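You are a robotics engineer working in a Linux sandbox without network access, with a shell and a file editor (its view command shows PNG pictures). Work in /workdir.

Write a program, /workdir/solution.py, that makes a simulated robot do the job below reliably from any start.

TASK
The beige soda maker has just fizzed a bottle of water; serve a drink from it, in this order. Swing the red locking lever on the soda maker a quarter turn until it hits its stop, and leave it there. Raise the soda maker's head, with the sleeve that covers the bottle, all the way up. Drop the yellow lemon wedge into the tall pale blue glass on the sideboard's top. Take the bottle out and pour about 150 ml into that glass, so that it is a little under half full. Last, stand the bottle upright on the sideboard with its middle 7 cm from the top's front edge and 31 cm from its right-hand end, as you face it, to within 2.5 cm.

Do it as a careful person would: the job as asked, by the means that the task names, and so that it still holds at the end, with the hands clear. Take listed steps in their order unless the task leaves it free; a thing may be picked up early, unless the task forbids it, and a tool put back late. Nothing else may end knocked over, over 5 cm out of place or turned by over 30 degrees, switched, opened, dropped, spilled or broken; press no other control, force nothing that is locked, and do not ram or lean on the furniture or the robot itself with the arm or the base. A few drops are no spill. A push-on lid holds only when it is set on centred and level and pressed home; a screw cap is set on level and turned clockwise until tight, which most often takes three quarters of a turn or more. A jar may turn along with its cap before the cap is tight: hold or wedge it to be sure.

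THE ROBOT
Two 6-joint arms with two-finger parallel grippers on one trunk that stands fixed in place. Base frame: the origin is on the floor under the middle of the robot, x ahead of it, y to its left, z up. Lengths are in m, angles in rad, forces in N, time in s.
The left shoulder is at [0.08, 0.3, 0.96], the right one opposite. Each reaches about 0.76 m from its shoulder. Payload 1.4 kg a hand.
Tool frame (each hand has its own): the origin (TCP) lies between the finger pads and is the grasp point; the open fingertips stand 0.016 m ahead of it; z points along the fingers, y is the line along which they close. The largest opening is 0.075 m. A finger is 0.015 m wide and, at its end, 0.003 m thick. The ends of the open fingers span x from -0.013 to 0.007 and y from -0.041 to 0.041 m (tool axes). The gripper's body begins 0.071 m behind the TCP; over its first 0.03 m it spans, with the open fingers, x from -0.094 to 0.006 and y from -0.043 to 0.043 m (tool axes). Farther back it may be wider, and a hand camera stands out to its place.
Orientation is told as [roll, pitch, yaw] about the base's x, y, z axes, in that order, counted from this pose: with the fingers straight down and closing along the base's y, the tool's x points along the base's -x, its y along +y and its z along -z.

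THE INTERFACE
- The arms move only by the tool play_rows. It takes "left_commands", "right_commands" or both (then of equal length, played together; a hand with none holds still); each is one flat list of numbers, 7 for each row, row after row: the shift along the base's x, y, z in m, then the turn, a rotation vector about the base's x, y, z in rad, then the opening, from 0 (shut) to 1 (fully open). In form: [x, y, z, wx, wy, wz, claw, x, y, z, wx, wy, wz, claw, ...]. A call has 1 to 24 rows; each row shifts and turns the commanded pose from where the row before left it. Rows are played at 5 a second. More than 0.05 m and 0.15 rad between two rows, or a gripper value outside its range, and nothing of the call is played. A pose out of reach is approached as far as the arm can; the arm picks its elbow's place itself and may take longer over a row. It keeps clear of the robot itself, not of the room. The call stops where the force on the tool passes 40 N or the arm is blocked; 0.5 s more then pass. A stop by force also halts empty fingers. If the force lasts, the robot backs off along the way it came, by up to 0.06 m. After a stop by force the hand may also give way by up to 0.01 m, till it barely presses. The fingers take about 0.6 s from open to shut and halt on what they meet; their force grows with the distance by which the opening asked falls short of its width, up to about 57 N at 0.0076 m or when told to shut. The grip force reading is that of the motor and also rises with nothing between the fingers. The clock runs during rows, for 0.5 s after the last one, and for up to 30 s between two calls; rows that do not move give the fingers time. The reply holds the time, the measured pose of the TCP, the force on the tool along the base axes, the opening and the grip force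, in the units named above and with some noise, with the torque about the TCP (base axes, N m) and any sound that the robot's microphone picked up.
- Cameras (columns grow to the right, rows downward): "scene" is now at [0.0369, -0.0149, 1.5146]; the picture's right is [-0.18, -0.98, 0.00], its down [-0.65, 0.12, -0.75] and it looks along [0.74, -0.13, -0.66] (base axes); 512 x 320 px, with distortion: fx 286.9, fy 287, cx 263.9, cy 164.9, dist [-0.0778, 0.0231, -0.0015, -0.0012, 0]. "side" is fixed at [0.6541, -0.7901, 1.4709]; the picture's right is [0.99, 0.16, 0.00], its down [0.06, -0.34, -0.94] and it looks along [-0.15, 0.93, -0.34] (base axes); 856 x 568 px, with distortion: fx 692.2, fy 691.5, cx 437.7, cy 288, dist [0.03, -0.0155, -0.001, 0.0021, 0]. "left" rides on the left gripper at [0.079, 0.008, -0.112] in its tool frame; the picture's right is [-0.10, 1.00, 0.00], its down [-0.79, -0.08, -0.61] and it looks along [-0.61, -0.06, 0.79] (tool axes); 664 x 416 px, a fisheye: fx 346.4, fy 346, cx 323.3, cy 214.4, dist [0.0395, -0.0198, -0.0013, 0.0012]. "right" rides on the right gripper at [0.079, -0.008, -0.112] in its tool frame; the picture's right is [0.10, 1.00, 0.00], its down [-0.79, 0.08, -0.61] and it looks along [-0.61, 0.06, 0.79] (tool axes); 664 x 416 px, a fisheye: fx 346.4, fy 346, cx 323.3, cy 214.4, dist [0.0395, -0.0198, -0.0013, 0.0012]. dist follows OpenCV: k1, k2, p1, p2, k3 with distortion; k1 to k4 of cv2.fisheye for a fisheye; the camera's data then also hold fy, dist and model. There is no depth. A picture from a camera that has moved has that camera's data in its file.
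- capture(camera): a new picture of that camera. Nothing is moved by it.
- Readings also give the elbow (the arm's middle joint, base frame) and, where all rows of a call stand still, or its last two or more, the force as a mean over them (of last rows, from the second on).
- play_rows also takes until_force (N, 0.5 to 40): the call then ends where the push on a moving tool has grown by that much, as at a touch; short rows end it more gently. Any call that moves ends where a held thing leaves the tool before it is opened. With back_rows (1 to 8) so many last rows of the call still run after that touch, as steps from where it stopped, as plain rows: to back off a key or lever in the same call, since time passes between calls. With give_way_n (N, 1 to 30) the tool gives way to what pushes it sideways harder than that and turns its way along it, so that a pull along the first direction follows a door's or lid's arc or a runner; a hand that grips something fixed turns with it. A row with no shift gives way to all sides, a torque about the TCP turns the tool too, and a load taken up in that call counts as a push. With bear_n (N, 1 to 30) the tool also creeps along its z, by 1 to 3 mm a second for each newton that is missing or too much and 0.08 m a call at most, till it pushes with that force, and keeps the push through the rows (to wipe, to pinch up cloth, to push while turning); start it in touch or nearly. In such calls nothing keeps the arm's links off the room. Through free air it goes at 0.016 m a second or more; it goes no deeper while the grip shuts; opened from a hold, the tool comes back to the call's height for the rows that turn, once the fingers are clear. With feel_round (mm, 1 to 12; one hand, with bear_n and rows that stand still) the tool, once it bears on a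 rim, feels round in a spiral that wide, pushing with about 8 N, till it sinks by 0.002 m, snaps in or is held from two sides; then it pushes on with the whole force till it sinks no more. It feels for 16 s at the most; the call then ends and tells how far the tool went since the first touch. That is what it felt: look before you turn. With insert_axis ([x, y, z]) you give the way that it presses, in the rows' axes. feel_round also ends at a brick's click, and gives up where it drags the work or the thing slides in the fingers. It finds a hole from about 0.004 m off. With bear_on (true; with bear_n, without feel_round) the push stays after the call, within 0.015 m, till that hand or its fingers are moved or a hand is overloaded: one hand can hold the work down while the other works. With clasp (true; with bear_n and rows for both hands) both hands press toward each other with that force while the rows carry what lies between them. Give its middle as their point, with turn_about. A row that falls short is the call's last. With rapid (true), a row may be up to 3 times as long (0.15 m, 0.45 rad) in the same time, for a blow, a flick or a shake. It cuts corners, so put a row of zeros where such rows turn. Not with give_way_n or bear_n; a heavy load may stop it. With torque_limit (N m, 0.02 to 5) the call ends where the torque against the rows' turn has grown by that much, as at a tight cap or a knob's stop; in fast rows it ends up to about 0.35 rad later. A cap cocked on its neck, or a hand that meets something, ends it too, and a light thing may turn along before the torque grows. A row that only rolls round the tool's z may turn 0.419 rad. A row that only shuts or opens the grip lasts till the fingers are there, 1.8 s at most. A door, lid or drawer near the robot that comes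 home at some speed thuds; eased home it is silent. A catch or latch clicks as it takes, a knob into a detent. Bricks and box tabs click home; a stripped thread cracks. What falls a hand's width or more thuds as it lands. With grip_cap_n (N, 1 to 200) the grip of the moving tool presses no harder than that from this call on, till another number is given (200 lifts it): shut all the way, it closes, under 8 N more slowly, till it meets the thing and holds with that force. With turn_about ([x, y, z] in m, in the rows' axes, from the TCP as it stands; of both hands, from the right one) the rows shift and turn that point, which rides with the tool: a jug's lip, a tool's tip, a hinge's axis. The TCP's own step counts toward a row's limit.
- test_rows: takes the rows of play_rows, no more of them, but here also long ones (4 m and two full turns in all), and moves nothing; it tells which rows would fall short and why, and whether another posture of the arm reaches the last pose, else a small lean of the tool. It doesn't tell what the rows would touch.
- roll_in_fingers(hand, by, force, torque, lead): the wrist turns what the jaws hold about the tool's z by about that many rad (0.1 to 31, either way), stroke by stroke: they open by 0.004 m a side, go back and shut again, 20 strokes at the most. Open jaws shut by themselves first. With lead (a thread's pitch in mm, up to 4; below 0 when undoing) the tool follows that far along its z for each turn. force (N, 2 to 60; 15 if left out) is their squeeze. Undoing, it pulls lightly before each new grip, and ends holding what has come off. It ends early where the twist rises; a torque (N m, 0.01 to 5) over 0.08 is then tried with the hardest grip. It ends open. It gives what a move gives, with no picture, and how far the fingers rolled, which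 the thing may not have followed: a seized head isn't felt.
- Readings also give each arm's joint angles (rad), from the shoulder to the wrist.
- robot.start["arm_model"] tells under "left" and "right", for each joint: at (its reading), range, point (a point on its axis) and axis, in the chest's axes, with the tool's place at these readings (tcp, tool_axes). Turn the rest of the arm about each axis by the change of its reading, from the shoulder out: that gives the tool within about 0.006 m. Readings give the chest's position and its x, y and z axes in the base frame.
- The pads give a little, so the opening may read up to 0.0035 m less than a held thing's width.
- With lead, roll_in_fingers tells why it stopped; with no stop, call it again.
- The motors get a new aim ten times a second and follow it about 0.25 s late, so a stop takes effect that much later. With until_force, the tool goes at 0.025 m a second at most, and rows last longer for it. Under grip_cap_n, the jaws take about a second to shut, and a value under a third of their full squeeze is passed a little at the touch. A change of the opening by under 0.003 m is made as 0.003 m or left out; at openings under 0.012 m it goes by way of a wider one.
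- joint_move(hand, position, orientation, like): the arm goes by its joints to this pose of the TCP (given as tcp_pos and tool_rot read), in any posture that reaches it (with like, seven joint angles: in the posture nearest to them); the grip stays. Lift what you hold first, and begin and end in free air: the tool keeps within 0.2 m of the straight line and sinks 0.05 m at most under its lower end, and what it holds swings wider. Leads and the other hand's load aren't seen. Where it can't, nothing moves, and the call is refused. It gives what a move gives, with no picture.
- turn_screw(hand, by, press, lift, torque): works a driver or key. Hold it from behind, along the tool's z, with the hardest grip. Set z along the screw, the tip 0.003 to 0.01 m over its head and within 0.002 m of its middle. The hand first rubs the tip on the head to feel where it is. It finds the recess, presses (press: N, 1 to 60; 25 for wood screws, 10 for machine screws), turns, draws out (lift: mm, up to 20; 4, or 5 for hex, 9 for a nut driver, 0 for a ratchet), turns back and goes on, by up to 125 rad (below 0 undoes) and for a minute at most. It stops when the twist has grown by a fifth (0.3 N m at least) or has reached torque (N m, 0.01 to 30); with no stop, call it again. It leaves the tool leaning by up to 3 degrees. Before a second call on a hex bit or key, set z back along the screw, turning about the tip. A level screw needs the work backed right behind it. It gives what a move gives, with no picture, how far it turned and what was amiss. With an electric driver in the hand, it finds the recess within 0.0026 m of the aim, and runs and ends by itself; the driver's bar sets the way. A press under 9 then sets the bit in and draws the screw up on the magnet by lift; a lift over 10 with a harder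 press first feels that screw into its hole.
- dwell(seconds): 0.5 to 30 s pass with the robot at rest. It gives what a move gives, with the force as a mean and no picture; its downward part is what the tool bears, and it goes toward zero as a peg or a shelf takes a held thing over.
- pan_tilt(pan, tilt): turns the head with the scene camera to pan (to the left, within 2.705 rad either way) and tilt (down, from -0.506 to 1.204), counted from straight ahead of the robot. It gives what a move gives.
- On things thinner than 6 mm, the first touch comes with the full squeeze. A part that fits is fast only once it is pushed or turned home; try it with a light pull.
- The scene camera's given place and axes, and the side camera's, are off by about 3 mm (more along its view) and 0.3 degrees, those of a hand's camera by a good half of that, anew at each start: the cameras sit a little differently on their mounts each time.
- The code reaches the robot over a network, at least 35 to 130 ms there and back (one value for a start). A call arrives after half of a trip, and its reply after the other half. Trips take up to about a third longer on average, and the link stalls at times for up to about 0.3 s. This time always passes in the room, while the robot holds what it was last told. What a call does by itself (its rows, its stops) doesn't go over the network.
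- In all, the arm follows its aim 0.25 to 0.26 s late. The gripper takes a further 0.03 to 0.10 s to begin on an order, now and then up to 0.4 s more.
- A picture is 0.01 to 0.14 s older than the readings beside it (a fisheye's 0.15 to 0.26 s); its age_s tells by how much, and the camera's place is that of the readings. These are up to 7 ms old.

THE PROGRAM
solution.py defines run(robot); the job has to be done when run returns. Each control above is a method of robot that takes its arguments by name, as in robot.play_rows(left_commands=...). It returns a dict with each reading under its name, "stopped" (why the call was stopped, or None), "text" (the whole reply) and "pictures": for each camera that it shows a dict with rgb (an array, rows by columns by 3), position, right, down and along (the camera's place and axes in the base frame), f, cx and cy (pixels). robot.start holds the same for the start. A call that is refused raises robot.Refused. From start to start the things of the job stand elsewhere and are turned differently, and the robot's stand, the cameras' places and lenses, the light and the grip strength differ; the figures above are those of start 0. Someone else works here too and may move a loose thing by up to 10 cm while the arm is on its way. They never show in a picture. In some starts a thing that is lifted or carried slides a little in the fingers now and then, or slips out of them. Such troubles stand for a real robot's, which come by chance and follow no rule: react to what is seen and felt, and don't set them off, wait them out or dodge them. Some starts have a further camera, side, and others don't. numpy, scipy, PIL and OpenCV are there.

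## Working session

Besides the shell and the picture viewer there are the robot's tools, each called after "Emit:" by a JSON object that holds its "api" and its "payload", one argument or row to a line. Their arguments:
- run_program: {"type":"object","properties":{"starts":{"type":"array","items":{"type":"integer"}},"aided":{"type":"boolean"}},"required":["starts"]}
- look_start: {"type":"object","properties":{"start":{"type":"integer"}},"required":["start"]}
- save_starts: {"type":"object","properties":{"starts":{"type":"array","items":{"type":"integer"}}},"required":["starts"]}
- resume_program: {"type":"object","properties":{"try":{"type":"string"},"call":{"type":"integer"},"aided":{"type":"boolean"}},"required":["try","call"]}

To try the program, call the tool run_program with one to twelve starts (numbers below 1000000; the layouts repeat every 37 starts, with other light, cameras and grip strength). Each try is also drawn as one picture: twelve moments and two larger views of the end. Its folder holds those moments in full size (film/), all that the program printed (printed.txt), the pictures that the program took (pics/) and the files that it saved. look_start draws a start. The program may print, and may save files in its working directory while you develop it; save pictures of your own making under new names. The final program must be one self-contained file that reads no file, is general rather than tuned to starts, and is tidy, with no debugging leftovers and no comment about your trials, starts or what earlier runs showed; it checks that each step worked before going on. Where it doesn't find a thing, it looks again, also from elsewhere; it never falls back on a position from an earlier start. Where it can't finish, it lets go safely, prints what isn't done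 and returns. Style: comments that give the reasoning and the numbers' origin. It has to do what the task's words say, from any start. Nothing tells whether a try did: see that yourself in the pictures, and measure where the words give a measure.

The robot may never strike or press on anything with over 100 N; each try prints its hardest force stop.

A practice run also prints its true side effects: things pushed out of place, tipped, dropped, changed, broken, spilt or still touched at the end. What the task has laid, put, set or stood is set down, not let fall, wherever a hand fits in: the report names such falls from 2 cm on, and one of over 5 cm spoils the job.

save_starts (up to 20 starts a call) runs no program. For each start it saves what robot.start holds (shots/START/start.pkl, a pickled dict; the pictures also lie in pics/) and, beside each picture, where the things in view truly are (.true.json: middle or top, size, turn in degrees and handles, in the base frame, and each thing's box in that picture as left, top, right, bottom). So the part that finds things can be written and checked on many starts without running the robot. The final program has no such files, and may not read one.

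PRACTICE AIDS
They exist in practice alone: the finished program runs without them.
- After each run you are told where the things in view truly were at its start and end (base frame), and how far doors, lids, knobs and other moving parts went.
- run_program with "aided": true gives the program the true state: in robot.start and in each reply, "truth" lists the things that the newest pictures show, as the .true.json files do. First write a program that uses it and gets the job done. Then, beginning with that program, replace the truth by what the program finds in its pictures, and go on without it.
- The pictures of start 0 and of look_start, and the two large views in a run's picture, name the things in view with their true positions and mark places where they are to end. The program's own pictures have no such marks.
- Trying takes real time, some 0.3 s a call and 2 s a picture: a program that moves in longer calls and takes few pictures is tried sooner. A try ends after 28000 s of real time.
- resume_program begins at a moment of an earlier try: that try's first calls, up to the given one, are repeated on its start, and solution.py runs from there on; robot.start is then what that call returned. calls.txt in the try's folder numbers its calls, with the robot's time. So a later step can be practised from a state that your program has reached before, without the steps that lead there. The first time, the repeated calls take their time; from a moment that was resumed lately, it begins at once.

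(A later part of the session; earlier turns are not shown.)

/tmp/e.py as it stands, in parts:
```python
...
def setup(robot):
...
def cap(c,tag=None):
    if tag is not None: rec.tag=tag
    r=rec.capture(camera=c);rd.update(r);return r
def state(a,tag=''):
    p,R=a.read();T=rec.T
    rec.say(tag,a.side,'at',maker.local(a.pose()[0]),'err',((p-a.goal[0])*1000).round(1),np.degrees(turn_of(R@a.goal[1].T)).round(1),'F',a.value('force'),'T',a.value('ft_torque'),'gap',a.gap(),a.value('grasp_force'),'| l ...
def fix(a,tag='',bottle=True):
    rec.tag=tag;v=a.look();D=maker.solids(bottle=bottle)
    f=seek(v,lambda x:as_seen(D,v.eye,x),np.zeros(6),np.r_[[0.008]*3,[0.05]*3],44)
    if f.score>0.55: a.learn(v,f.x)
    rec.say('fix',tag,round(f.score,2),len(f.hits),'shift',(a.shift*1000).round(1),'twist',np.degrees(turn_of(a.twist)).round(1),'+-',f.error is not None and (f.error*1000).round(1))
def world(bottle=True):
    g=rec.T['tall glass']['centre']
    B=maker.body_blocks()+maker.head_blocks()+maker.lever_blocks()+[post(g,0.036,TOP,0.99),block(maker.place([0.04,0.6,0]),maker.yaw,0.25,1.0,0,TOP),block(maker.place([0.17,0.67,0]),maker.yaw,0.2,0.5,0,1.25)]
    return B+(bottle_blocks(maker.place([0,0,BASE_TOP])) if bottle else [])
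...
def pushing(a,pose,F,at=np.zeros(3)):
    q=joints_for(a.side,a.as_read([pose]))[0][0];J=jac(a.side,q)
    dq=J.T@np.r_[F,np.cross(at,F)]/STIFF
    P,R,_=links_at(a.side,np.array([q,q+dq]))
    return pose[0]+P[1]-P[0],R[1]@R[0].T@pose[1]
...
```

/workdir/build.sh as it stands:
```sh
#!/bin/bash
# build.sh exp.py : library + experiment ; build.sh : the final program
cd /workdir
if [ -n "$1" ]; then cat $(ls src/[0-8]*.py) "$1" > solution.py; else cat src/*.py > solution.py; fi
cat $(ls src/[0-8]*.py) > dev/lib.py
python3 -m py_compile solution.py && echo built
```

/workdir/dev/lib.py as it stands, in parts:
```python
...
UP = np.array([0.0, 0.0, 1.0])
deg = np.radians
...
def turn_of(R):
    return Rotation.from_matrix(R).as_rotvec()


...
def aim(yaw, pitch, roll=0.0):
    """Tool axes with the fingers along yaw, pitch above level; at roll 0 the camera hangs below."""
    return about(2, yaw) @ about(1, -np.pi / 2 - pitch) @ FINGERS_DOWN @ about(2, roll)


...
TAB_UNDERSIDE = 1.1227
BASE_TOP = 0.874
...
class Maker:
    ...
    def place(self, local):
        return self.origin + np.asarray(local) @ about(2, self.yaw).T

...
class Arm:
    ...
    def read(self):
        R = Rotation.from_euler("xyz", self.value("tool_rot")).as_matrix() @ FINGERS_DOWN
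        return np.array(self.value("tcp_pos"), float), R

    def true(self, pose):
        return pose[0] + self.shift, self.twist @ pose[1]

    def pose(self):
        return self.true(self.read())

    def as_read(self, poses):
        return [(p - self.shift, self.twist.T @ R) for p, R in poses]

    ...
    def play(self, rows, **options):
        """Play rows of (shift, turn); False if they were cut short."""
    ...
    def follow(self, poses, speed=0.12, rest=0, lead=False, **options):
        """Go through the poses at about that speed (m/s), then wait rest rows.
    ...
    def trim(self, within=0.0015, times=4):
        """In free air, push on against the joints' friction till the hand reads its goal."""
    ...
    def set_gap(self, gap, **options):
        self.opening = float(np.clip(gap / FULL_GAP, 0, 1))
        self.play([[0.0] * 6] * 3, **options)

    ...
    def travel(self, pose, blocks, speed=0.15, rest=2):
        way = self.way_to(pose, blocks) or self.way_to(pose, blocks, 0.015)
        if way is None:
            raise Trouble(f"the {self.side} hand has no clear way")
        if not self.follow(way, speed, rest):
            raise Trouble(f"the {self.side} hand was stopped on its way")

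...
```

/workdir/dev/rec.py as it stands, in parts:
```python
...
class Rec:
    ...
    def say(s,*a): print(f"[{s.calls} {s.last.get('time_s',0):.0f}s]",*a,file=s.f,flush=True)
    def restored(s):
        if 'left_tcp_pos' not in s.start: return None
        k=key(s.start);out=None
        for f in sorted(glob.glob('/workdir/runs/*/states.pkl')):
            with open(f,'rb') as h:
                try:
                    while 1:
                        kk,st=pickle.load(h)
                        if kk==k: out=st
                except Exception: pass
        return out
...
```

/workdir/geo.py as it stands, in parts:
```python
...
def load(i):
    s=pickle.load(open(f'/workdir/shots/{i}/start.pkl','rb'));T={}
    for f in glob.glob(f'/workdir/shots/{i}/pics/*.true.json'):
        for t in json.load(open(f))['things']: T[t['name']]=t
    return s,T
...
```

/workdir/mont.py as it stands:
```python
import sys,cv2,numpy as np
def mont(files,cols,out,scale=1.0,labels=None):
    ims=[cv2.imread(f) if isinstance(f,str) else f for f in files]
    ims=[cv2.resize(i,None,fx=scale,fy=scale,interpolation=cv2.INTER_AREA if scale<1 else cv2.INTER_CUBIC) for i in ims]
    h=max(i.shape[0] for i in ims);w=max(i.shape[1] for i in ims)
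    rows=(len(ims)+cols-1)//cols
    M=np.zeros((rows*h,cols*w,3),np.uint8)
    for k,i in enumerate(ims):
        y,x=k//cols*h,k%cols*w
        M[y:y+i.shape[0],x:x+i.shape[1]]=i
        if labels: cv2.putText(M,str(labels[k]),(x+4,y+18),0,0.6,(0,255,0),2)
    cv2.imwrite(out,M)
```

```bash
cd /workdir; cat runs/009_start23/log.txt | cut -c1-230 | sed "s/'name': 'soda bottle', //; s/'size.*'yaw'/yaw/"
```

```text
[1 70s] under right at [-0.0828 -0.0019  1.1825] err [0. 0. 0.] [0. 0. 0.] F [-2.5, -1.6, -3.0] T [0.14, -0.06, 0.05] gap 0.075 0.1 | lever 90.0 piv [0.71, -0.033, 1.16] head 0.135
[3 72s] F8 right at [-0.0776 -0.0006  1.1809] err [-4.2  1.2  8.8] [0.6 0.6 0.5] F [-3.4, -1.9, 0.4] T [-0.06, 0.21, 0.04] gap 0.075 0.1 | lever 90.0 piv [0.71, -0.033, 1.16] head 0.135
[3 72s]    pitch 1.3290896054400716 {'centre': [0.658, 0.023, 0.989], yaw: -178.0, 'tilt': 0, 'foot_top_z': [0.874, 1.104]}
[5 76s] F9 right at [-0.077  -0.0006  1.1812] err [-3.6  1.2  9.1] [0.6 0.5 0.5] F [-1.7, -1.8, 0.6] T [-0.02, 0.19, 0.01] gap 0.075 0.0 | lever 90.0 piv [0.71, -0.033, 1.16] head 0.135
[5 76s]    pitch 1.3863688752888714 {'centre': [0.658, 0.023, 0.989], yaw: -178.0, 'tilt': 0, 'foot_top_z': [0.874, 1.104]}
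[7 79s] F10 right at [-0.0767 -0.0007  1.1813] err [-3.3  1.1  9.2] [0.5 0.3 0.5] F [0.3, 0.9, 2.2] T [-0.01, 0.16, -0.04] gap 0.075 0.1 | lever 90.0 piv [0.71, -0.033, 1.16] head 0.135
[7 79s]    pitch 1.501028768941489 {'centre': [0.658, 0.023, 0.989], yaw: -178.0, 'tilt': 0, 'foot_top_z': [0.874, 1.104]}
[9 82s] F11 right at [-0.0765 -0.0009  1.1815] err [-3.1  0.9  9.4] [0.6 0.3 0.5] F [-1.8, -1.0, -1.6] T [0.01, 0.05, 0.04] gap 0.075 0.0 | lever 90.0 piv [0.71, -0.033, 1.16] head 0.135
[9 82s]    pitch 1.6155239277882187 {'centre': [0.658, 0.024, 0.989], yaw: -178.0, 'tilt': 0, 'foot_top_z': [0.874, 1.104]}
[11 86s] F12 right at [-0.0763 -0.0006  1.1808] err [-2.9  1.3  8.7] [0.4 0.1 0.7] F [-3.5, -0.7, 0.5] T [-0.11, 0.35, -0.1] gap 0.075 0.0 | lever 90.0 piv [0.71, -0.033, 1.16] head 0.135
[11 86s]    pitch 1.6729451230305477 {'centre': [0.658, 0.024, 0.989], yaw: -178.0, 'tilt': 0, 'foot_top_z': [0.874, 1.104]}
[13 91s] F13 right at [-0.0765 -0.0001  1.1811] err [-3.1  1.7  9. ] [0.5 0.2 0.8] F [-2.4, -1.1, 0.5] T [-0.05, 0.2, -0.05] gap 0.075 0.1 | lever 90.0 piv [0.71, -0.033, 1.16] head 0.135
[13 91s]    pitch 1.6728781785938562 {'centre': [0.658, 0.024, 0.989], yaw: -178.0, 'tilt': 0, 'foot_top_z': [0.874, 1.104]}
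[15 95s] F14 right at [-0.0768 -0.      1.1816] err [-3.4  1.8  9.5] [0.5 0.2 0.7] F [-1.2, 0.2, -2.6] T [0.01, 0.15, -0.08] gap 0.075 0.0 | lever 90.0 piv [0.71, -0.032, 1.16] head 0.135
[15 95s]    pitch 1.6155950427477326 {'centre': [0.658, 0.024, 0.989], yaw: -178.0, 'tilt': 0, 'foot_top_z': [0.874, 1.104]}
[17 101s] F16 right at [-0.0762  0.0013  1.1811] err [-2.9  3.2  9. ] [0.4 0.4 0.8] F [-0.3, 0.8, 1.6] T [-0.1, 0.3, -0.03] gap 0.075 0.1 | lever 90.0 piv [0.709, -0.032, 1.16] head 0.135
[17 101s]    pitch 1.386462492485369 {'centre': [0.658, 0.025, 0.989], yaw: -179.0, 'tilt': 0, 'foot_top_z': [0.874, 1.104]}
[18 101s] fix top 0.34 765 shift [0. 0. 0.] twist [0. 0. 0.] +- [0.4 0.6 0.4 0.9 1.7 2.1]
```

```bash
cd /workdir; ls runs/009_start23/film; grep -c . runs/009_start23/calls.txt; python3 - <<'E'
import pickle
with open('runs/008_start23/states.pkl','rb') as h:
    try:
        while 1:
            k,st=pickle.load(h);print(k)
    except EOFError: pass
c=pickle.load(open('runs/009_start23/cap01_scene_.pkl','rb'));print(c['read']['time_s'],c['read']['right_tcp_pos'],c['read']['left_tcp_pos'])
for k in ('soda maker head','soda maker catch'): print(c['T'][k])
E
```

```text
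00_59s.png
01_65s.png
02_70s.png
03_72s.png
04_76s.png
05_79s.png
06_86s.png
07_91s.png
08_96s.png
09_101s.png
10_101s.png
11_102s.png
97
(64.9, (0.3007, 0.3002, 1.0602), (0.5733, 0.0192, 1.1659))
(65.7, (0.3007, 0.3002, 1.0602), (0.5751, 0.0185, 1.17))
(66.5, (0.3007, 0.3002, 1.0602), (0.5759, 0.0172, 1.1704))
(67.4, (0.3007, 0.3002, 1.0602), (0.5759, 0.0172, 1.1708))
(68.2, (0.3007, 0.3002, 1.0602), (0.5755, 0.0176, 1.1723))
(69.7, (0.3007, 0.3002, 1.0602), (0.5752, 0.0184, 1.1825))
(71.1, (0.3007, 0.3002, 1.0601), (0.5758, 0.0183, 1.1836))
(72.4, (0.3007, 0.3002, 1.0601), (0.5755, 0.0189, 1.1849))
(74.1, (0.3006, 0.3003, 1.0602), (0.5763, 0.0191, 1.1762))
(78.3, (0.3006, 0.3004, 1.0601), (0.5025, -0.0022, 1.1683))
(89.1, (0.3006, 0.3004, 1.0601), (0.502, -0.0021, 1.1681))
69.7 [0.5753, 0.0184, 1.1825] [0.3007, 0.3002, 1.0602]
{'name': 'soda maker head', 'centre': [0.659, 0.023, 1.132], 'handles': [[0.594, 0.021, 1.128]], 'moves': 'slides', 'axis': [0.0, 0.0, -1.0], 'now': 0.135, 'shut_open': [0.0, 0.138]}
{'name': 'soda maker catch', 'centre': [0.706, -0.033, 1.176], 'handles': [[0.71, -0.033, 1.187]], 'moves': 'turns', 'axis': [0.0, 0.0, 1.0], 'pivot': [0.71, -0.033, 1.16], 'now': 90.0, 'shut_open': [0.0, 90.0]}
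```

View /workdir/runs/009_start23/film.png

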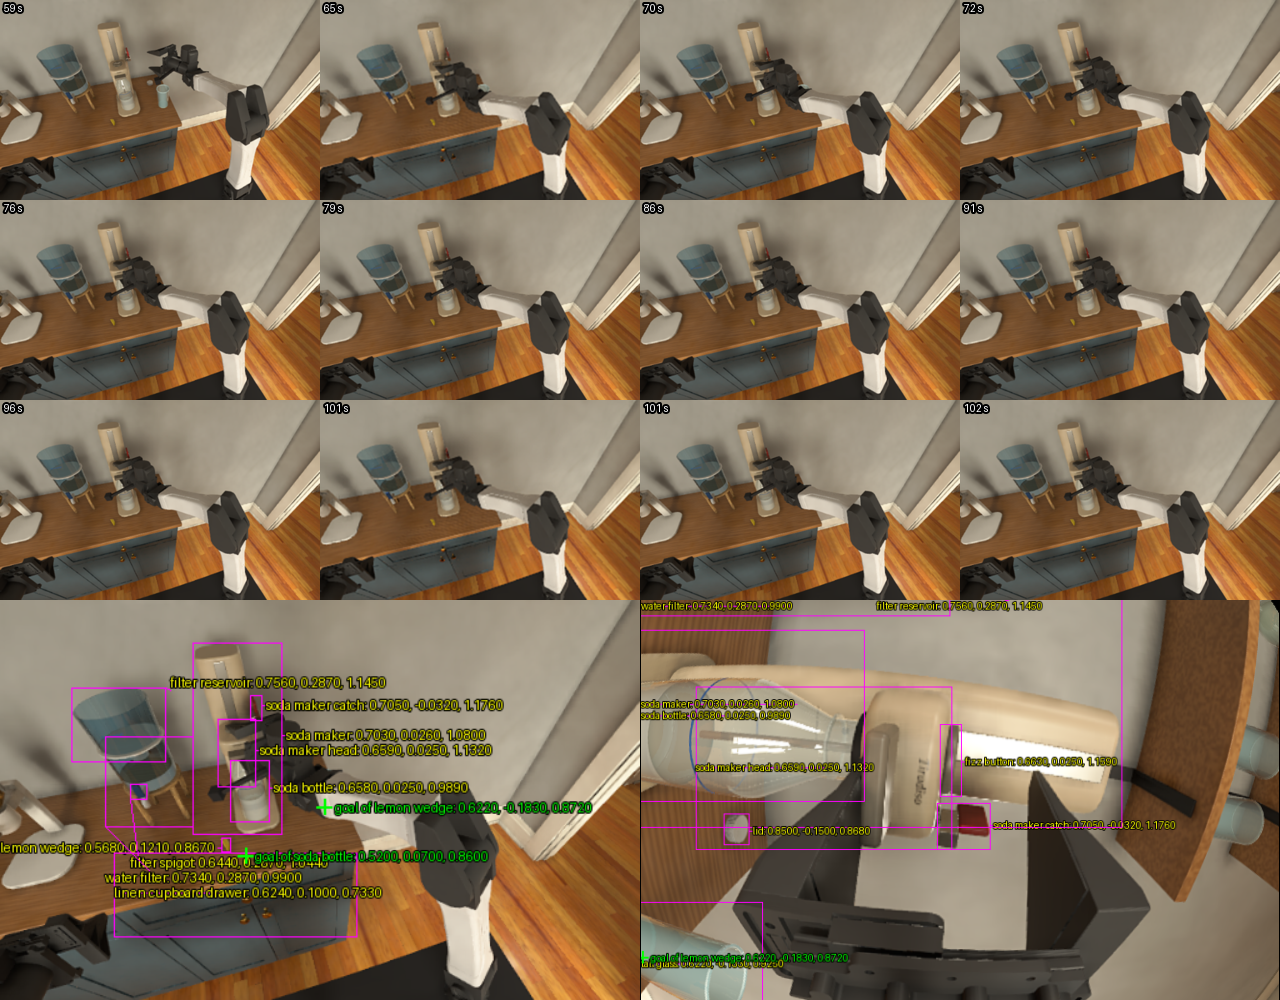

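```bash
cd /workdir; python3 - <<'E'
s=open('/workdir/dev/rec.py').read()
s=s.replace("if kk==k: out=st","if abs(kk[0]-k[0])<0.45 and np.abs(np.array(kk[1:])-k[1:]).max()<0.0012: out=st")
open('/workdir/dev/rec.py','w').write(s)
E
rm runs/009_start23/states.pkl
cat > dev/e1.py <<'E'
def run(robot):
    setup(robot);a=arms['right']
    R=aim(maker.yaw+deg(15),0,deg(90))
    sign=-np.sign(R[2,1]);tipv=R@[-0.003,sign*0.0375,0.016]
    tip=maker.place([-0.056,0,TAB_UNDERSIDE-0.008])
    state(a,'under');p=tip-tipv+0.008*UP
    def st(tag): cap('scene',tag);state(a,tag);rec.say('   pitch',np.degrees(np.arcsin(a.pose()[1][2,2])),rec.T['soda bottle'])
    for F in (12,16,20,25):
        way=[pushing(a,(p,R),f*UP,tipv) for f in (2,4,6,10,F,F+4)]
        ok=a.follow(way,0.08,until_force=F);st(f'F{F}')
        if rec.T['soda maker head']['now']<0.13: break
        a.follow([(p,R)],0.05,1)
    try:
        for k in range(3):
            a.play([[0.0]*6]*15,bear_n=16,insert_axis=[0,0,1],bear_on=True);st(f'bear{k}')
    except robot.Refused as e: rec.say('refused',e)
    cap('side');cap('right')
E
cat dev/exp_common.py dev/e1.py > /tmp/e.py; ./build.sh /tmp/e.py
```

```text
built
```

Emit:
{"api": "resume_program", "payload": {
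  "try": "runs/008_start23",
  "call": 78,
  "aided": true
}}

```text
start 23: the program ran to its end; ended at 120 s after 21 calls; force stops 0; side effects: soda maker tipped; soda bottle tipped; spilled 154 ml or g; soda maker was pushed out of place; something was spilt; picture: runs/010_start23/film.png
truly, at the start (base frame, m): soda maker catch middle [0.706, -0.026, 1.176], turned to 0.0 degrees (shut 0.0, open 90.0); soda maker head middle [0.657, 0.027, 1.132], slid to 0.135 (shut 0.0, open 0.138); lemon wedge middle [0.568, 0.121, 0.867], turned -161.0 degrees; tall glass middle [0.622, -0.183, 0.925], turned 136.0 degrees; soda bottle middle [0.656, 0.027, 0.989], turned 180.0 degrees; sideboard top [0.511, 0.76, 0.86], turned -180.0 degrees; filter spigot middle [0.644, 0.287, 1.044], turned to 0.0 degrees (shut 0.0, open 60.0); linen cupboard drawer middle [0.624, 0.1, 0.733], slid to 0.0 (shut 0.0, open 0.304); water filter middle [0.734, 0.287, 0.99], turned -90.0 degrees; dispenser knob middle [0.606, 0.62, 1.026], turned to 0.0 degrees (shut 0.0, open 360.0); filter reservoir middle [0.756, 0.287, 1.145], turned -90.0 degrees; cereal dispenser middle [0.676, 0.62, 1.035], turned -90.0 degrees
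truly, at the end (base frame, m): soda maker catch middle [0.843, 0.069, 0.971], turned to 90.0 degrees (shut 0.0, open 90.0); soda maker head middle [0.785, 0.103, 1.017], slid to 0.1251 (shut 0.0, open 0.138); lemon wedge middle [0.568, 0.121, 0.867], turned -161.0 degrees; tall glass middle [0.622, -0.183, 0.925], turned 136.0 degrees; soda bottle middle [0.652, 0.031, 1.002], turned 128.0 degrees; sideboard top [0.511, 0.76, 0.86], turned -180.0 degrees; tall glass middle [0.814, -0.018, 1.565], turned -98.0 degrees; tall glass middle [0.815, 0.089, 1.565], turned -81.0 degrees; filter spigot middle [0.644, 0.287, 1.044], turned to 0.0 degrees (shut 0.0, open 60.0); filter reservoir middle [0.756, 0.287, 1.145], turned -90.0 degrees; soda maker middle [0.731, 0.072, 0.973], turned -61.0 degrees
truly, parts that move: soda maker catch turns from 0 (shut) to 90 (open) degrees: 0 at the start, 0 to 90 on the way, 90 at the end; soda maker head slides from 0 (shut) to 138 (open) mm: 135 at the start, 125.1 to 135 on the way, 125.1 at the end; filter spigot turns from 0 (shut) to 60 (open) degrees: 0 at the start, 0 to 0 on the way, 0 at the end; linen cupboard drawer slides from 0 (shut) to 304 (open) mm: 0 at the start, 0 to 0 on the way, 0 at the end; dispenser knob turns from 0 (shut) to 360 (open) degrees: 0 at the start, 0 to 0 on the way, 0 at the end; fizz button slides from 0 (shut) to 3 (open) mm: -0 at the start, -0 to -0 on the way, -0 at the end
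```

```bash
cd /workdir; cat runs/010_start23/log.txt | cut -c1-330 | sed "s/'name': 'soda bottle', //; s/'size.*'yaw'/yaw/"
```

```text
[0 70s] restored
[1 70s] under right at [-0.0722 -0.0005  1.1625] err [  3.5   3.  -21. ] [-1.4  2.1  0.3] F [-2.5, -1.6, -3.0] T [0.14, -0.06, 0.05] gap 0.075 0.1 | lever 90.0 piv [0.71, -0.033, 1.16] head 0.135
[2 74s]    !! ["stopped in row 6 (right hand): the force on the tool changed by as much as was asked; the commanded pose now lies on the row's line, as far along as the tool got"]
[3 74s] F12 right at [-0.0719  0.0004  1.157 ] err [0. 0. 0.] [0. 0. 0.] F [-0.6, -0.4, 0.3] T [-0.16, 0.15, -0.02] gap 0.075 0.1 | lever 90.0 piv [0.71, -0.033, 1.16] head 0.135
[3 74s]    pitch -0.1100945009332749 {'centre': [0.658, 0.023, 0.989], yaw: -178.0, 'tilt': 0, 'foot_top_z': [0.874, 1.104]}
[5 82s]    !! ["stopped in row 11 (right hand): the force on the tool changed by as much as was asked; the commanded pose now lies on the row's line, as far along as the tool got"]
[6 82s] F16 right at [-0.0718  0.001   1.1614] err [0. 0. 0.] [0. 0. 0.] F [0.3, -0.2, -0.9] T [-0.1, 0.1, -0.02] gap 0.075 0.1 | lever 90.0 piv [0.71, -0.033, 1.16] head 0.135
[6 82s]    pitch -0.9496986448700687 {'centre': [0.658, 0.023, 0.989], yaw: -178.0, 'tilt': 0, 'foot_top_z': [0.874, 1.104]}
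[8 93s]    !! ["stopped in row 15 (right hand): the force on the tool changed by as much as was asked; the commanded pose now lies on the row's line, as far along as the tool got"]
[9 93s] F20 right at [-0.0721 -0.0016  1.1622] err [0. 0. 0.] [0. 0. 0.] F [1.0, 0.7, -0.9] T [-0.03, -0.04, 0.05] gap 0.075 0.0 | lever 90.0 piv [0.71, -0.034, 1.16] head 0.135
[9 93s]    pitch -1.3801761603657587 {'centre': [0.658, 0.023, 0.989], yaw: -178.0, 'tilt': 0, 'foot_top_z': [0.874, 1.104]}
[11 108s]    !! ["stopped in row 21 (right hand): the force on the tool changed by as much as was asked; the commanded pose now lies on the row's line, as far along as the tool got"]
[12 108s] F25 right at [-0.0769 -0.0193  1.2475] err [0. 0. 0.] [0. 0. 0.] F [-3.8, -2.3, -0.9] T [0.02, 0.0, 0.01] gap 0.075 0.0 | lever 90.0 piv [0.806, 0.007, 1.148] head 0.1345
[12 108s]    pitch 10.861885896470216 {'centre': [0.648, 0.012, 1.055], yaw: -162.0, 'tilt': 45, 'foot_top_z': [0.945, 1.165]}
[15 114s] bear0 right at [-0.0688  0.0015  1.2281] err [ 3.3  2.9 67.9] [0.1 0.5 0.1] F [-1.1, -0.3, -1.1] T [0.06, -0.04, -0.04] gap 0.075 0.1 | lever 90.0 piv [0.828, 0.061, 0.967] head 0.1251
[15 114s]    pitch -0.46973452088310436 {'centre': [0.652, 0.031, 1.002], yaw: 128.0, 'tilt': 88, 'foot_top_z': [0.951, 1.053]}
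[17 118s] bear1 right at [-0.0719  0.0001  1.3192] err [  0.3   1.4 159. ] [0.3 0.1 0.1] F [-5.3, -4.3, -6.1] T [0.04, -0.1, -0.02] gap 0.075 0.1 | lever 90.0 piv [0.828, 0.061, 0.967] head 0.1251
[17 118s]    pitch 0.037984605707704074 {'centre': [0.652, 0.031, 1.002], yaw: 128.0, 'tilt': 88, 'foot_top_z': [0.951, 1.053]}
[18 119s]    !! ['right hand out of reach, approached as far as the arm can: row 4 (row 4: the arm is stretched; short by 0.0 m and 0.0 rad)']
[19 119s] bear2 right at [-0.0722 -0.0001  1.3436] err [0. 0. 0.] [0. 0. 0.] F [-4.8, -2.9, -2.7] T [0.06, -0.13, -0.02] gap 0.075 0.0 | lever 90.0 piv [0.828, 0.061, 0.967] head 0.1251
[19 119s]    pitch -0.3590972698435442 {'centre': [0.652, 0.031, 1.002], yaw: 128.0, 'tilt': 88, 'foot_top_z': [0.951, 1.053]}
```

```bash
cd /workdir; ls runs/010_start23/*.pkl; python3 - <<'E'
import sys,pickle,glob
sys.path[:0]=['/workdir']
from mont import *
def g(f): return pickle.load(open(f,'rb'))['cam']['rgb'][:,:,::-1].copy()
up=lambda im,s:cv2.resize(im,None,fx=s,fy=s,interpolation=cv2.INTER_CUBIC)
a=g('runs/007_start23/cap06_right_after.pkl')[::-1,::-1][250:416,300:560]
b=g('runs/007_start23/cap13_right_top.pkl')[::-1,::-1][140:306,240:500]
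c=g('runs/007_start23/cap14_side_top.pkl')[230:355,470:665]
d=g(glob.glob('runs/010_start23/cap*side*')[0])[318:568,380:770]
mont([up(a,3),up(b,3),up(c,4),up(d,2)],2,'v/a.png',1.0,['a','b','c','d'])
E
```

```text
runs/010_start23/cap01_scene_.pkl
runs/010_start23/cap02_scene_F12.pkl
runs/010_start23/cap03_scene_F16.pkl
runs/010_start23/cap04_scene_F20.pkl
runs/010_start23/cap05_scene_F25.pkl
runs/010_start23/cap06_scene_bear0.pkl
runs/010_start23/cap07_scene_bear1.pkl
runs/010_start23/cap08_scene_bear2.pkl
runs/010_start23/cap09_side_bear2.pkl
runs/010_start23/cap10_right_bear2.pkl
runs/010_start23/states.pkl
```

View /workdir/v/a.png

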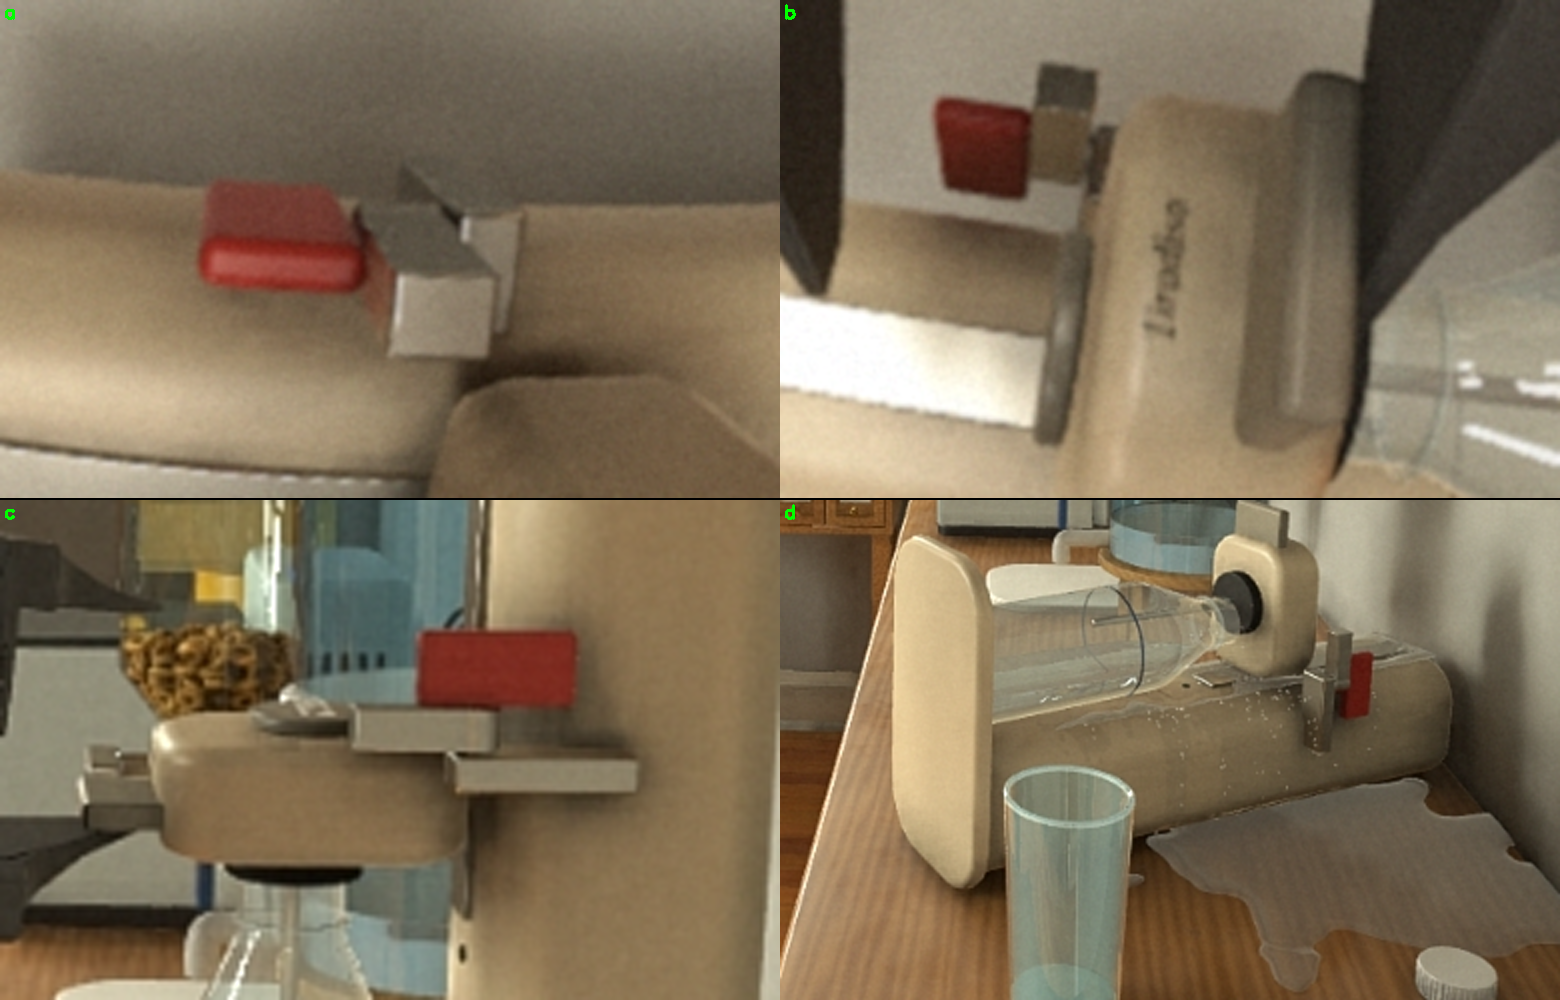

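```bash
cd /workdir; cat > dev/e1.py <<'E'
def both(l,r,L,Rr,**kw):
    rows={}
    for a,poses in ((l,L),(r,Rr)):
        out=[]
        for p,R in a.as_read(poses):
            out+=[*(p-a.told[0]),*turn_of(R@a.told[1].T),a.opening];a.told=a.goal=(p,R)
        rows[a.side+'_commands']=[float(v) for v in out]
    rep=rec.play_rows(**rows,**kw);rd.update(rep)
    if rep['stopped']:
        for a in (l,r): a.told=a.goal=a.read()
    return not rep['stopped']
def run(robot):
    setup(robot);a=arms['right'];l=arms['left']
    R=aim(maker.yaw+deg(15),0,deg(90))
    sign=-np.sign(R[2,1]);tipv=R@[-0.003,sign*0.0375,0.016]
    tip=maker.place([-0.056,0,TAB_UNDERSIDE-0.008]);p=tip-tipv+0.008*UP
    a.follow([(p-0.004*UP,R)],0.05,1,lead=True)
    def st(tag): cap('scene',tag);state(a,tag);state(l,tag);rec.say('   pitch',np.degrees(np.arcsin(a.pose()[1][2,2])),rec.T['soda bottle'])
    spot=maker.place([-0.045,0.036,BASE_TOP]);RL=aim(maker.yaw+deg(-45),deg(-45),0);tl=RL@[0.003,0,0.016]
    l.set_gap(0.0)
    l.travel((spot-tl-0.10*RL[:,2],RL),world());fix(l,'l1')
    l.follow([(spot-tl-0.03*RL[:,2]+0.01*UP,RL)],0.06,2);fix(l,'l2')
    l.follow([(spot-tl+0.006*UP,RL)],0.04,1);l.trim();st('lnear');cap('side')
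    l.follow([pushing(l,(spot-tl,RL),-3*UP,tl)],0.04,2);st('ltouch');cap('left')
    for F in (18,21,24,27,30,33):
        fs=np.r_[np.linspace(0,F,10)[1:],F,F,F,np.linspace(F,0,10)[1:]]
        ok=both(l,a,[pushing(l,(spot-tl,RL),-(3+f*0.6)*UP,tl) for f in fs],[pushing(a,(p,R),f*UP,tipv) for f in fs]);st(f'F{F}')
        if not ok or rec.T['soda maker head']['now']<0.133: break
    cap('side');cap('right')
E
cat dev/exp_common.py dev/e1.py > /tmp/e.py; ./build.sh /tmp/e.py
```

```text
built
```

Emit:
{"api": "resume_program", "payload": {
  "try": "runs/008_start23",
  "call": 78,
  "aided": true
}}

```text
start 23: the program ran to its end; ended at 106 s after 27 calls; force stops 0; side effects: soda maker is still touched; soda maker head is still touched; picture: runs/011_start23/film.png
truly, at the start (base frame, m): soda maker catch middle [0.706, -0.026, 1.176], turned to 0.0 degrees (shut 0.0, open 90.0); soda maker head middle [0.657, 0.027, 1.132], slid to 0.135 (shut 0.0, open 0.138); lemon wedge middle [0.568, 0.121, 0.867], turned -161.0 degrees; tall glass middle [0.622, -0.183, 0.925], turned 136.0 degrees; soda bottle middle [0.656, 0.027, 0.989], turned 180.0 degrees; sideboard top [0.511, 0.76, 0.86], turned -180.0 degrees; filter spigot middle [0.644, 0.287, 1.044], turned to 0.0 degrees (shut 0.0, open 60.0); linen cupboard drawer middle [0.624, 0.1, 0.733], slid to 0.0 (shut 0.0, open 0.304); water filter middle [0.734, 0.287, 0.99], turned -90.0 degrees; dispenser knob middle [0.606, 0.62, 1.026], turned to 0.0 degrees (shut 0.0, open 360.0); filter reservoir middle [0.756, 0.287, 1.145], turned -90.0 degrees; cereal dispenser middle [0.676, 0.62, 1.035], turned -90.0 degrees
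truly, at the end (base frame, m): soda maker catch middle [0.707, -0.033, 1.176], turned to 90.0 degrees (shut 0.0, open 90.0); soda maker head middle [0.659, 0.023, 1.132], slid to 0.1348 (shut 0.0, open 0.138); lemon wedge middle [0.568, 0.121, 0.867], turned -161.0 degrees; tall glass middle [0.622, -0.183, 0.925], turned 136.0 degrees; soda bottle middle [0.67, 0.016, 0.989], turned -180.0 degrees; fizz button middle [0.664, 0.023, 1.159], slid to -0.0 (shut 0.0, open 0.003); linen cupboard drawer middle [0.624, 0.1, 0.733], slid to 0.0 (shut 0.0, open 0.304); soda maker middle [0.704, 0.024, 1.08], turned -88.0 degrees; filter spigot middle [0.644, 0.287, 1.044], turned to 0.0 degrees (shut 0.0, open 60.0); water filter middle [0.734, 0.287, 0.99], turned -90.0 degrees; lid middle [0.85, -0.15, 0.868], turned -180.0 degrees; filter reservoir middle [0.756, 0.287, 1.145], turned -90.0 degrees
truly, parts that move: soda maker catch turns from 0 (shut) to 90 (open) degrees: 0 at the start, 0 to 90 on the way, 90 at the end; soda maker head slides from 0 (shut) to 138 (open) mm: 135 at the start, 134.8 to 135 on the way, 134.8 at the end; filter spigot turns from 0 (shut) to 60 (open) degrees: 0 at the start, 0 to 0 on the way, 0 at the end; linen cupboard drawer slides from 0 (shut) to 304 (open) mm: 0 at the start, 0 to 0 on the way, 0 at the end; dispenser knob turns from 0 (shut) to 360 (open) degrees: 0 at the start, 0 to 0 on the way, 0 at the end; fizz button slides from 0 (shut) to 3 (open) mm: -0 at the start, -0 to -0 on the way, -0 at the end
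```

```bash
cd /workdir; cat runs/011_start23/log.txt | cut -c1-330 | sed "s/'name': 'soda bottle', //; s/'size.*'yaw'/yaw/"
```

```text
[0 70s] restored
[5 77s] fix l1 0.56 360 shift [-5.7  2.2 18.9] twist [-0.5 -5.3 -0.7] +- [1.  1.5 2.1 4.7 5.1 4.6]
[7 80s] fix l2 0.55 334 shift [-5.7  2.2 18.9] twist [-0.5 -5.3 -0.7] +- [0.6 1.1 1.3 4.5 3.6 4. ]
[13 86s] lnear right at [-0.0711 -0.0009  1.1597] err [1.1 0.4 3.5] [ 0.7 -0.4  0.1] F [-0.6, -0.1, 0.0] T [0.03, -0.02, 0.0] gap 0.075 0.1 | lever 90.0 piv [0.71, -0.033, 1.16] head 0.135
[13 86s] lnear left at [-0.0518  0.0429  0.8964] err [-0.3  0.4  3. ] [-0.   0.  -0.1] F [-7.1, 3.4, 1.9] T [-0.22, -0.51, 0.05] gap 0.0 41.6 | lever 90.0 piv [0.71, -0.033, 1.16] head 0.135
[13 86s]    pitch 0.6068527065895517 {'centre': [0.658, 0.023, 0.989], yaw: -178.0, 'tilt': 0, 'foot_top_z': [0.874, 1.104]}
[16 88s] ltouch right at [-0.0711 -0.0009  1.1596] err [1.1 0.4 3.4] [ 0.7 -0.4  0.1] F [-1.1, -0.2, 1.3] T [-0.01, -0.06, 0.03] gap 0.075 0.0 | lever 90.0 piv [0.71, -0.033, 1.16] head 0.135
[16 88s] ltouch left at [-0.0516  0.0435  0.8945] err [ 9.1 -4.  27.3] [-1.7 -3.3 -0.4] F [-0.9, 0.4, 4.7] T [-0.22, -0.48, 0.08] gap 0.0 41.7 | lever 90.0 piv [0.71, -0.033, 1.16] head 0.135
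[16 88s]    pitch 0.6068527065895517 {'centre': [0.658, 0.023, 0.989], yaw: -178.0, 'tilt': 0, 'foot_top_z': [0.874, 1.104]}
[19 93s] F18 right at [-0.0726  0.0015  1.1578] err [-0.5  2.7 -2.4] [ 0.2 -0.1 -0.3] F [-5.4, -3.4, -1.0] T [0.05, 0.01, 0.02] gap 0.075 0.1 | lever 90.0 piv [0.71, -0.033, 1.16] head 0.1349
[19 93s] F18 left at [-0.0397  0.0387  0.8929] err [21.2 -8.4 25.7] [-2.6 -6.3 -0.3] F [4.7, -2.3, 2.8] T [-0.03, -0.17, -0.01] gap 0.0 41.9 | lever 90.0 piv [0.71, -0.033, 1.16] head 0.1349
[19 93s]    pitch 0.18035237487620107 {'centre': [0.666, 0.019, 0.989], yaw: -178.0, 'tilt': 0, 'foot_top_z': [0.874, 1.104]}
[21 98s] F21 right at [-0.0727 -0.0007  1.1604] err [-0.5  0.5  0.2] [ 0.2 -0.2 -0.8] F [0.5, 1.3, 3.8] T [-0.05, 0.11, -0.08] gap 0.075 0.2 | lever 90.0 piv [0.71, -0.034, 1.16] head 0.135
[21 98s] F21 left at [-0.0387  0.0383  0.8925] err [22.2 -8.7 25.3] [-2.6 -6.3 -0.5] F [1.4, 0.5, 1.5] T [-0.03, -0.19, 0.01] gap 0.0 41.6 | lever 90.0 piv [0.71, -0.034, 1.16] head 0.135
[21 98s]    pitch 0.27353356608520196 {'centre': [0.667, 0.018, 0.989], yaw: -179.0, 'tilt': 0, 'foot_top_z': [0.874, 1.104]}
[23 103s] F24 right at [-0.074   0.0008  1.1608] err [-1.9  2.   0.6] [ 0.1 -0.2 -0.3] F [-1.3, 0.1, 0.9] T [0.02, 0.0, -0.01] gap 0.075 0.0 | lever 90.0 piv [0.71, -0.034, 1.16] head 0.1349
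[23 103s] F24 left at [-0.0394  0.0376  0.8929] err [21.5 -9.4 25.7] [-2.6 -6.2 -0.5] F [0.0, 0.1, 2.3] T [-0.05, -0.21, 0.0] gap 0.0 41.7 | lever 90.0 piv [0.71, -0.034, 1.16] head 0.1349
[23 103s]    pitch 0.2949479818806606 {'centre': [0.668, 0.016, 0.989], yaw: -180.0, 'tilt': 0, 'foot_top_z': [0.874, 1.104]}
[24 106s]    !! ['stopped in row 11 (right hand): the arm was blocked (hand on something outside); the commanded pose is now the measured one']
[25 106s] F27 right at [-0.0843 -0.0022  1.1628] err [0. 0. 0.] [0. 0. 0.] F [-17.5, -10.9, -4.9] T [-0.18, 0.59, -0.03] gap 0.075 0.1 | lever 90.0 piv [0.711, -0.033, 1.16] head 0.1348
[25 106s] F27 left at [-0.0274  0.0339  0.8913] err [0. 0. 0.] [0. 0. 0.] F [2.3, -0.7, 2.4] T [-0.11, -0.19, 0.03] gap 0.0 41.4 | lever 90.0 piv [0.711, -0.033, 1.16] head 0.1348
[25 106s]    pitch -1.6256863985146457 {'centre': [0.67, 0.016, 0.989], yaw: -180.0, 'tilt': 0, 'foot_top_z': [0.874, 1.105]}
```

```bash
cd /workdir; cat runs/0{05,06,07,10,11}_start23/raw.txt | tr '|' '\n' | sed 's/^ *//; s/^[0-9]* [a-z_]* {[^}]*} //' | cut -d: -f1 | sort | uniq -c | sort -rn | head -40; grep -h "^1[1-5] " runs/010_start23/raw.txt | tr '|' '\n' | grep -v "left_" | cut -c1-200 | head -50; cat runs/011_start23/printed.txt | tail
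```

```text
    108 time_s
    108 right_tool_rot
    108 right_tcp_pos
    108 right_joint angles
    108 right_grasp_force
    108 right_ft_torque
    108 right_force
    108 right_finger_gap
    108 right_elbow
    108 left_tool_rot
    108 left_tcp_pos
    108 left_joint angles
    108 left_grasp_force
    108 left_ft_torque
    108 left_force
    108 left_finger_gap
    108 left_elbow
    108 head pan, tilt
    108 chest position
    108 chest axes
     96 right joints allow a turn about the tool's z of
     92 taken
     25 right_mean force
     25 left_mean force
     24 stops so far
     15 left joints allow a turn about the tool's z of
      3 stopped in row 4 (right hand)
      3 right_still pressing with
      2 stopped in row 6 (right hand)
      2 stopped in row 11 (right hand)
      1 stopped in row 24 (right hand)
      1 stopped in row 23 (right hand)
      1 stopped in row 22 (right hand)
      1 stopped in row 21 (right hand)
      1 stopped in row 20 (right hand)
      1 stopped in row 18 (right hand)
      1 stopped in row 15 (right hand)
      1 stopped in row 1 (right hand)
      1 right hand out of reach, approached as far as the arm can
11 play_rows {'right_commands': 23, 'until_force': 25} time_s: 107.7 
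 right_tcp_pos: [0.5713, -0.0006, 1.2675] 
 right_tool_rot: [1.817, 0.139, -1.328] 
 right_force: [-3.8, -2.3, -0.9] 
 right_ft_torque: [0.02, 0.0, 0.01] 
 right_finger_gap: 0.075 
 right_grasp_force: 0.0 
 right_joint angles: [0.552, 0.321, 0.0, 1.522, -0.531, 1.904, 1.628] 
 right_elbow: [0.1478, -0.2459, 1.21] 
 right joints allow a turn about the tool's z of: [0.349, -3.491] 
 chest position: [0.0001, 0.0001, 0.96] 
 chest axes: [[1.0, -0.0001, 0.0], [0.0001, 1.0, 0.0], [0.0, 0.0, 1.0]] 
 head pan, tilt: [-0.291, 0.803] 
 stopped in row 21 (right hand): the force on the tool changed by as much as was asked; the commanded pose now lies on the row's line, as far along as the tool got
12 capture {'camera': 'scene'} taken
13 play_rows {'right_commands': 10} time_s: 110.4 
 right_tcp_pos: [0.5764, 0.0192, 1.1812] 
 right_tool_rot: [1.644, 0.079, -1.269] 
 right_force: [-0.7, 0.1, 2.9] 
 right_ft_torque: [0.04, -0.01, -0.03] 
 right_finger_gap: 0.075 
 right_grasp_force: 0.1 
 right_joint angles: [0.553, 0.365, 0.0, 1.63, -0.501, 1.826, 1.63] 
 right_elbow: [0.1571, -0.24, 1.2071] 
 right joints allow a turn about the tool's z of: [0.349, -3.665] 
 chest position: [0.0001, 0.0001, 0.96] 
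 chest axes: [[1.0, 0.0, 0.0], [0.0, 1.0, 0.0], [0.0, 0.0, 1.0]] 
 head pan, tilt: [-0.291, 0.803]
14 play_rows {'right_commands': 15, 'bear_n': 16, 'insert_axis': [0, 0, 1], 'bear_on': True} time_s: 114.1 
 right_tcp_pos: [0.5786, 0.0205, 1.2481] 
 right_tool_rot: [1.623, 0.073, -1.267] 
 right_force: [-1.1, -0.3, -1.1] 
 right_mean force: [-3.32, -2.19, -3.62] 
 right_still pressing with: 16 
 right_ft_torque: [0.06, -0.04, -0.04] 
 right_finger_gap: 0.075 
 right_grasp_force: 0.1 
 right_joint angles: [0.552, 0.361, 0.0, 1.349, -0.192, 1.822, 1.63] 
 right_elbow: [0.1561, -0.241, 1.207] 
 right joints allow a turn about the tool's z of: [0.349, -3.665] 
 chest position: [0.0001, 0.0001, 0.96] 
 chest axes: [[1.0, 0.0, 0.0], [0.0, 1.0, 0.0], [0.0, 0.0, 1.0]] 
 head pan, tilt: [-0.291, 0.803]
15 capture {'camera': 'scene'} taken
```

```bash
cd /workdir; python3 - <<'E'
import json,glob
from geo import *
seen=set()
for i in range(40):
    s,T=load(i)
    h=T.get('soda maker head');c=T.get('soda maker catch')
    k=(h and (h['now'],tuple(h['shut_open']),h['centre'][2],h['handles'][0][2]),c and (c['now'],tuple(c['shut_open'])))
    seen.add(k)
print(seen)
for f in glob.glob('shots/0/pics/*.true.json'):
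    d=json.load(open(f));print(f,[k for k in d if k!='things'])
    for t in d['things']:
        if 'soda' in t['name'] or 'fizz' in t['name']: print('  ',t)
E
```

```text
{((0.135, (0.0, 0.138), 1.132, 1.128), (0.0, (0.0, 90.0)))}
shots/0/pics/000_side.true.json ['time_s']
   {'name': 'soda maker catch', 'centre': [0.706, 0.069, 1.176], 'handles': [[0.706, 0.064, 1.187]], 'moves': 'turns', 'axis': [0.0, 0.0, 1.0], 'pivot': [0.706, 0.064, 1.16], 'now': 0.0, 'shut_open': [0.0, 90.0], 'box': [578, 263, 590, 298]}
   {'name': 'soda maker head', 'centre': [0.657, 0.122, 1.132], 'handles': [[0.592, 0.122, 1.128]], 'moves': 'slides', 'axis': [0.0, 0.0, -1.0], 'now': 0.135, 'shut_open': [0.0, 0.138], 'box': [487, 273, 585, 396]}
   {'name': 'soda bottle', 'centre': [0.656, 0.122, 0.989], 'size': [0.08, 0.08, 0.23], 'yaw': 180.0, 'tilt': 0, 'foot_top_z': [0.874, 1.104], 'box': [509, 320, 568, 470]}
   {'name': 'fizz button', 'centre': [0.661, 0.122, 1.159], 'moves': 'slides', 'axis': [0.0, 0.0, -1.0], 'now': -0.0, 'shut_open': [0.0, 0.003], 'box': [532, 272, 564, 286]}
   {'name': 'soda maker', 'centre': [0.701, 0.122, 1.08], 'size': [0.131, 0.23, 0.44], 'yaw': -90.0, 'tilt': 0, 'foot_top_z': [0.86, 1.3], 'box': [487, 172, 677, 498]}
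shots/0/pics/000_scene.true.json ['time_s']
   {'name': 'soda maker catch', 'centre': [0.706, 0.069, 1.176], 'handles': [[0.706, 0.064, 1.187]], 'moves': 'turns', 'axis': [0.0, 0.0, 1.0], 'pivot': [0.706, 0.064, 1.16], 'now': 0.0, 'shut_open': [0.0, 90.0], 'box': [169, 87, 198, 106]}
   {'name': 'soda maker head', 'centre': [0.657, 0.122, 1.132], 'handles': [[0.592, 0.122, 1.128]], 'moves': 'slides', 'axis': [0.0, 0.0, -1.0], 'now': 0.135, 'shut_open': [0.0, 0.138], 'box': [144, 106, 181, 172]}
   {'name': 'soda bottle', 'centre': [0.656, 0.122, 0.989], 'size': [0.08, 0.08, 0.23], 'yaw': 180.0, 'tilt': 0, 'foot_top_z': [0.874, 1.104], 'box': [157, 140, 196, 207]}
   {'name': 'fizz button', 'centre': [0.661, 0.122, 1.159], 'moves': 'slides', 'axis': [0.0, 0.0, -1.0], 'now': -0.0, 'shut_open': [0.0, 0.003], 'box': [152, 109, 171, 121]}
   {'name': 'soda maker', 'centre': [0.701, 0.122, 1.08], 'size': [0.131, 0.23, 0.44], 'yaw': -90.0, 'tilt': 0, 'foot_top_z': [0.86, 1.3], 'box': [129, 35, 205, 219]}
shots/0/pics/000_right.true.json ['time_s']
   {'name': 'soda maker catch', 'centre': [0.706, 0.069, 1.176], 'handles': [[0.706, 0.064, 1.187]], 'moves': 'turns', 'axis': [0.0, 0.0, 1.0], 'pivot': [0.706, 0.064, 1.16], 'now': 0.0, 'shut_open': [0.0, 90.0]}
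   {'name': 'soda maker head', 'centre': [0.657, 0.122, 1.132], 'handles': [[0.592, 0.122, 1.128]], 'moves': 'slides', 'axis': [0.0, 0.0, -1.0], 'now': 0.135, 'shut_open': [0.0, 0.138], 'box': [553, 411, 689, 568]}
   {'name': 'soda bottle', 'centre': [0.656, 0.122, 0.989], 'size': [0.08, 0.08, 0.23], 'yaw': 180.0, 'tilt': 0, 'foot_top_z': [0.874, 1.104], 'box': [491, 332, 712, 590]}
   {'name': 'fizz button', 'centre': [0.661, 0.122, 1.159], 'moves': 'slides', 'axis': [0.0, 0.0, -1.0], 'now': -0.0, 'shut_open': [0.0, 0.003]}
   {'name': 'soda maker', 'centre': [0.701, 0.122, 1.08], 'size': [0.131, 0.23, 0.44], 'yaw': -90.0, 'tilt': 0, 'foot_top_z': [0.86, 1.3], 'box': [445, 323, 700, 602]}
shots/0/pics/000_left.true.json ['time_s']
   {'name': 'soda maker catch', 'centre': [0.706, 0.069, 1.176], 'handles': [[0.706, 0.064, 1.187]], 'moves': 'turns', 'axis': [0.0, 0.0, 1.0], 'pivot': [0.706, 0.064, 1.16], 'now': 0.0, 'shut_open': [0.0, 90.0]}
   {'name': 'soda maker head', 'centre': [0.657, 0.122, 1.132], 'handles': [[0.592, 0.122, 1.128]], 'moves': 'slides', 'axis': [0.0, 0.0, -1.0], 'now': 0.135, 'shut_open': [0.0, 0.138], 'box': [82, 467, 206, 603]}
   {'name': 'soda bottle', 'centre': [0.656, 0.122, 0.989], 'size': [0.08, 0.08, 0.23], 'yaw': 180.0, 'tilt': 0, 'foot_top_z': [0.874, 1.104], 'box': [31, 356, 249, 610]}
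   {'name': 'fizz button', 'centre': [0.661, 0.122, 1.159], 'moves': 'slides', 'axis': [0.0, 0.0, -1.0], 'now': -0.0, 'shut_open': [0.0, 0.003]}
   {'name': 'soda maker', 'centre': [0.701, 0.122, 1.08], 'size': [0.131, 0.23, 0.44], 'yaw': -90.0, 'tilt': 0, 'foot_top_z': [0.86, 1.3], 'box': [47, 338, 272, 612]}
```

```bash
cd /workdir; cp dev/e1.py dev/e_both.py; cat > dev/e1.py <<'E'
def run(robot):
    setup(robot);a=arms['right']
    def st(tag): cap('scene',tag);state(a,tag)
    p,R=a.pose();a.follow([(p-0.012*UP,R),(p-0.012*UP-0.09*R[:,2],R)],0.06,1,lead=True)
    R=aim(maker.yaw+deg(45),0,deg(90));tip=maker.place([0.021,-0.029,1.140])-R@[0,0,0.016]
    a.travel((tip-0.07*R[:,2],R),world());fix(a,'pre')
    a.follow([(tip-0.035*R[:,2],R)],0.05,1);a.trim();fix(a,'pre2')
    a.follow([(tip,R)],0.03,1,lead=True);a.trim();st('in');cap('right');cap('side')
    for F in (8,14,20,26,32,40,200):
        a.opening=0.0;a.play([[0.0]*6]*8,grip_cap_n=F);st(f'F{F}')
        if rec.T['soda maker head']['now']<0.13: break
    cap('side');cap('right')
E
cat dev/exp_common.py dev/e1.py > /tmp/e.py; ./build.sh /tmp/e.py
```

```text
built
```

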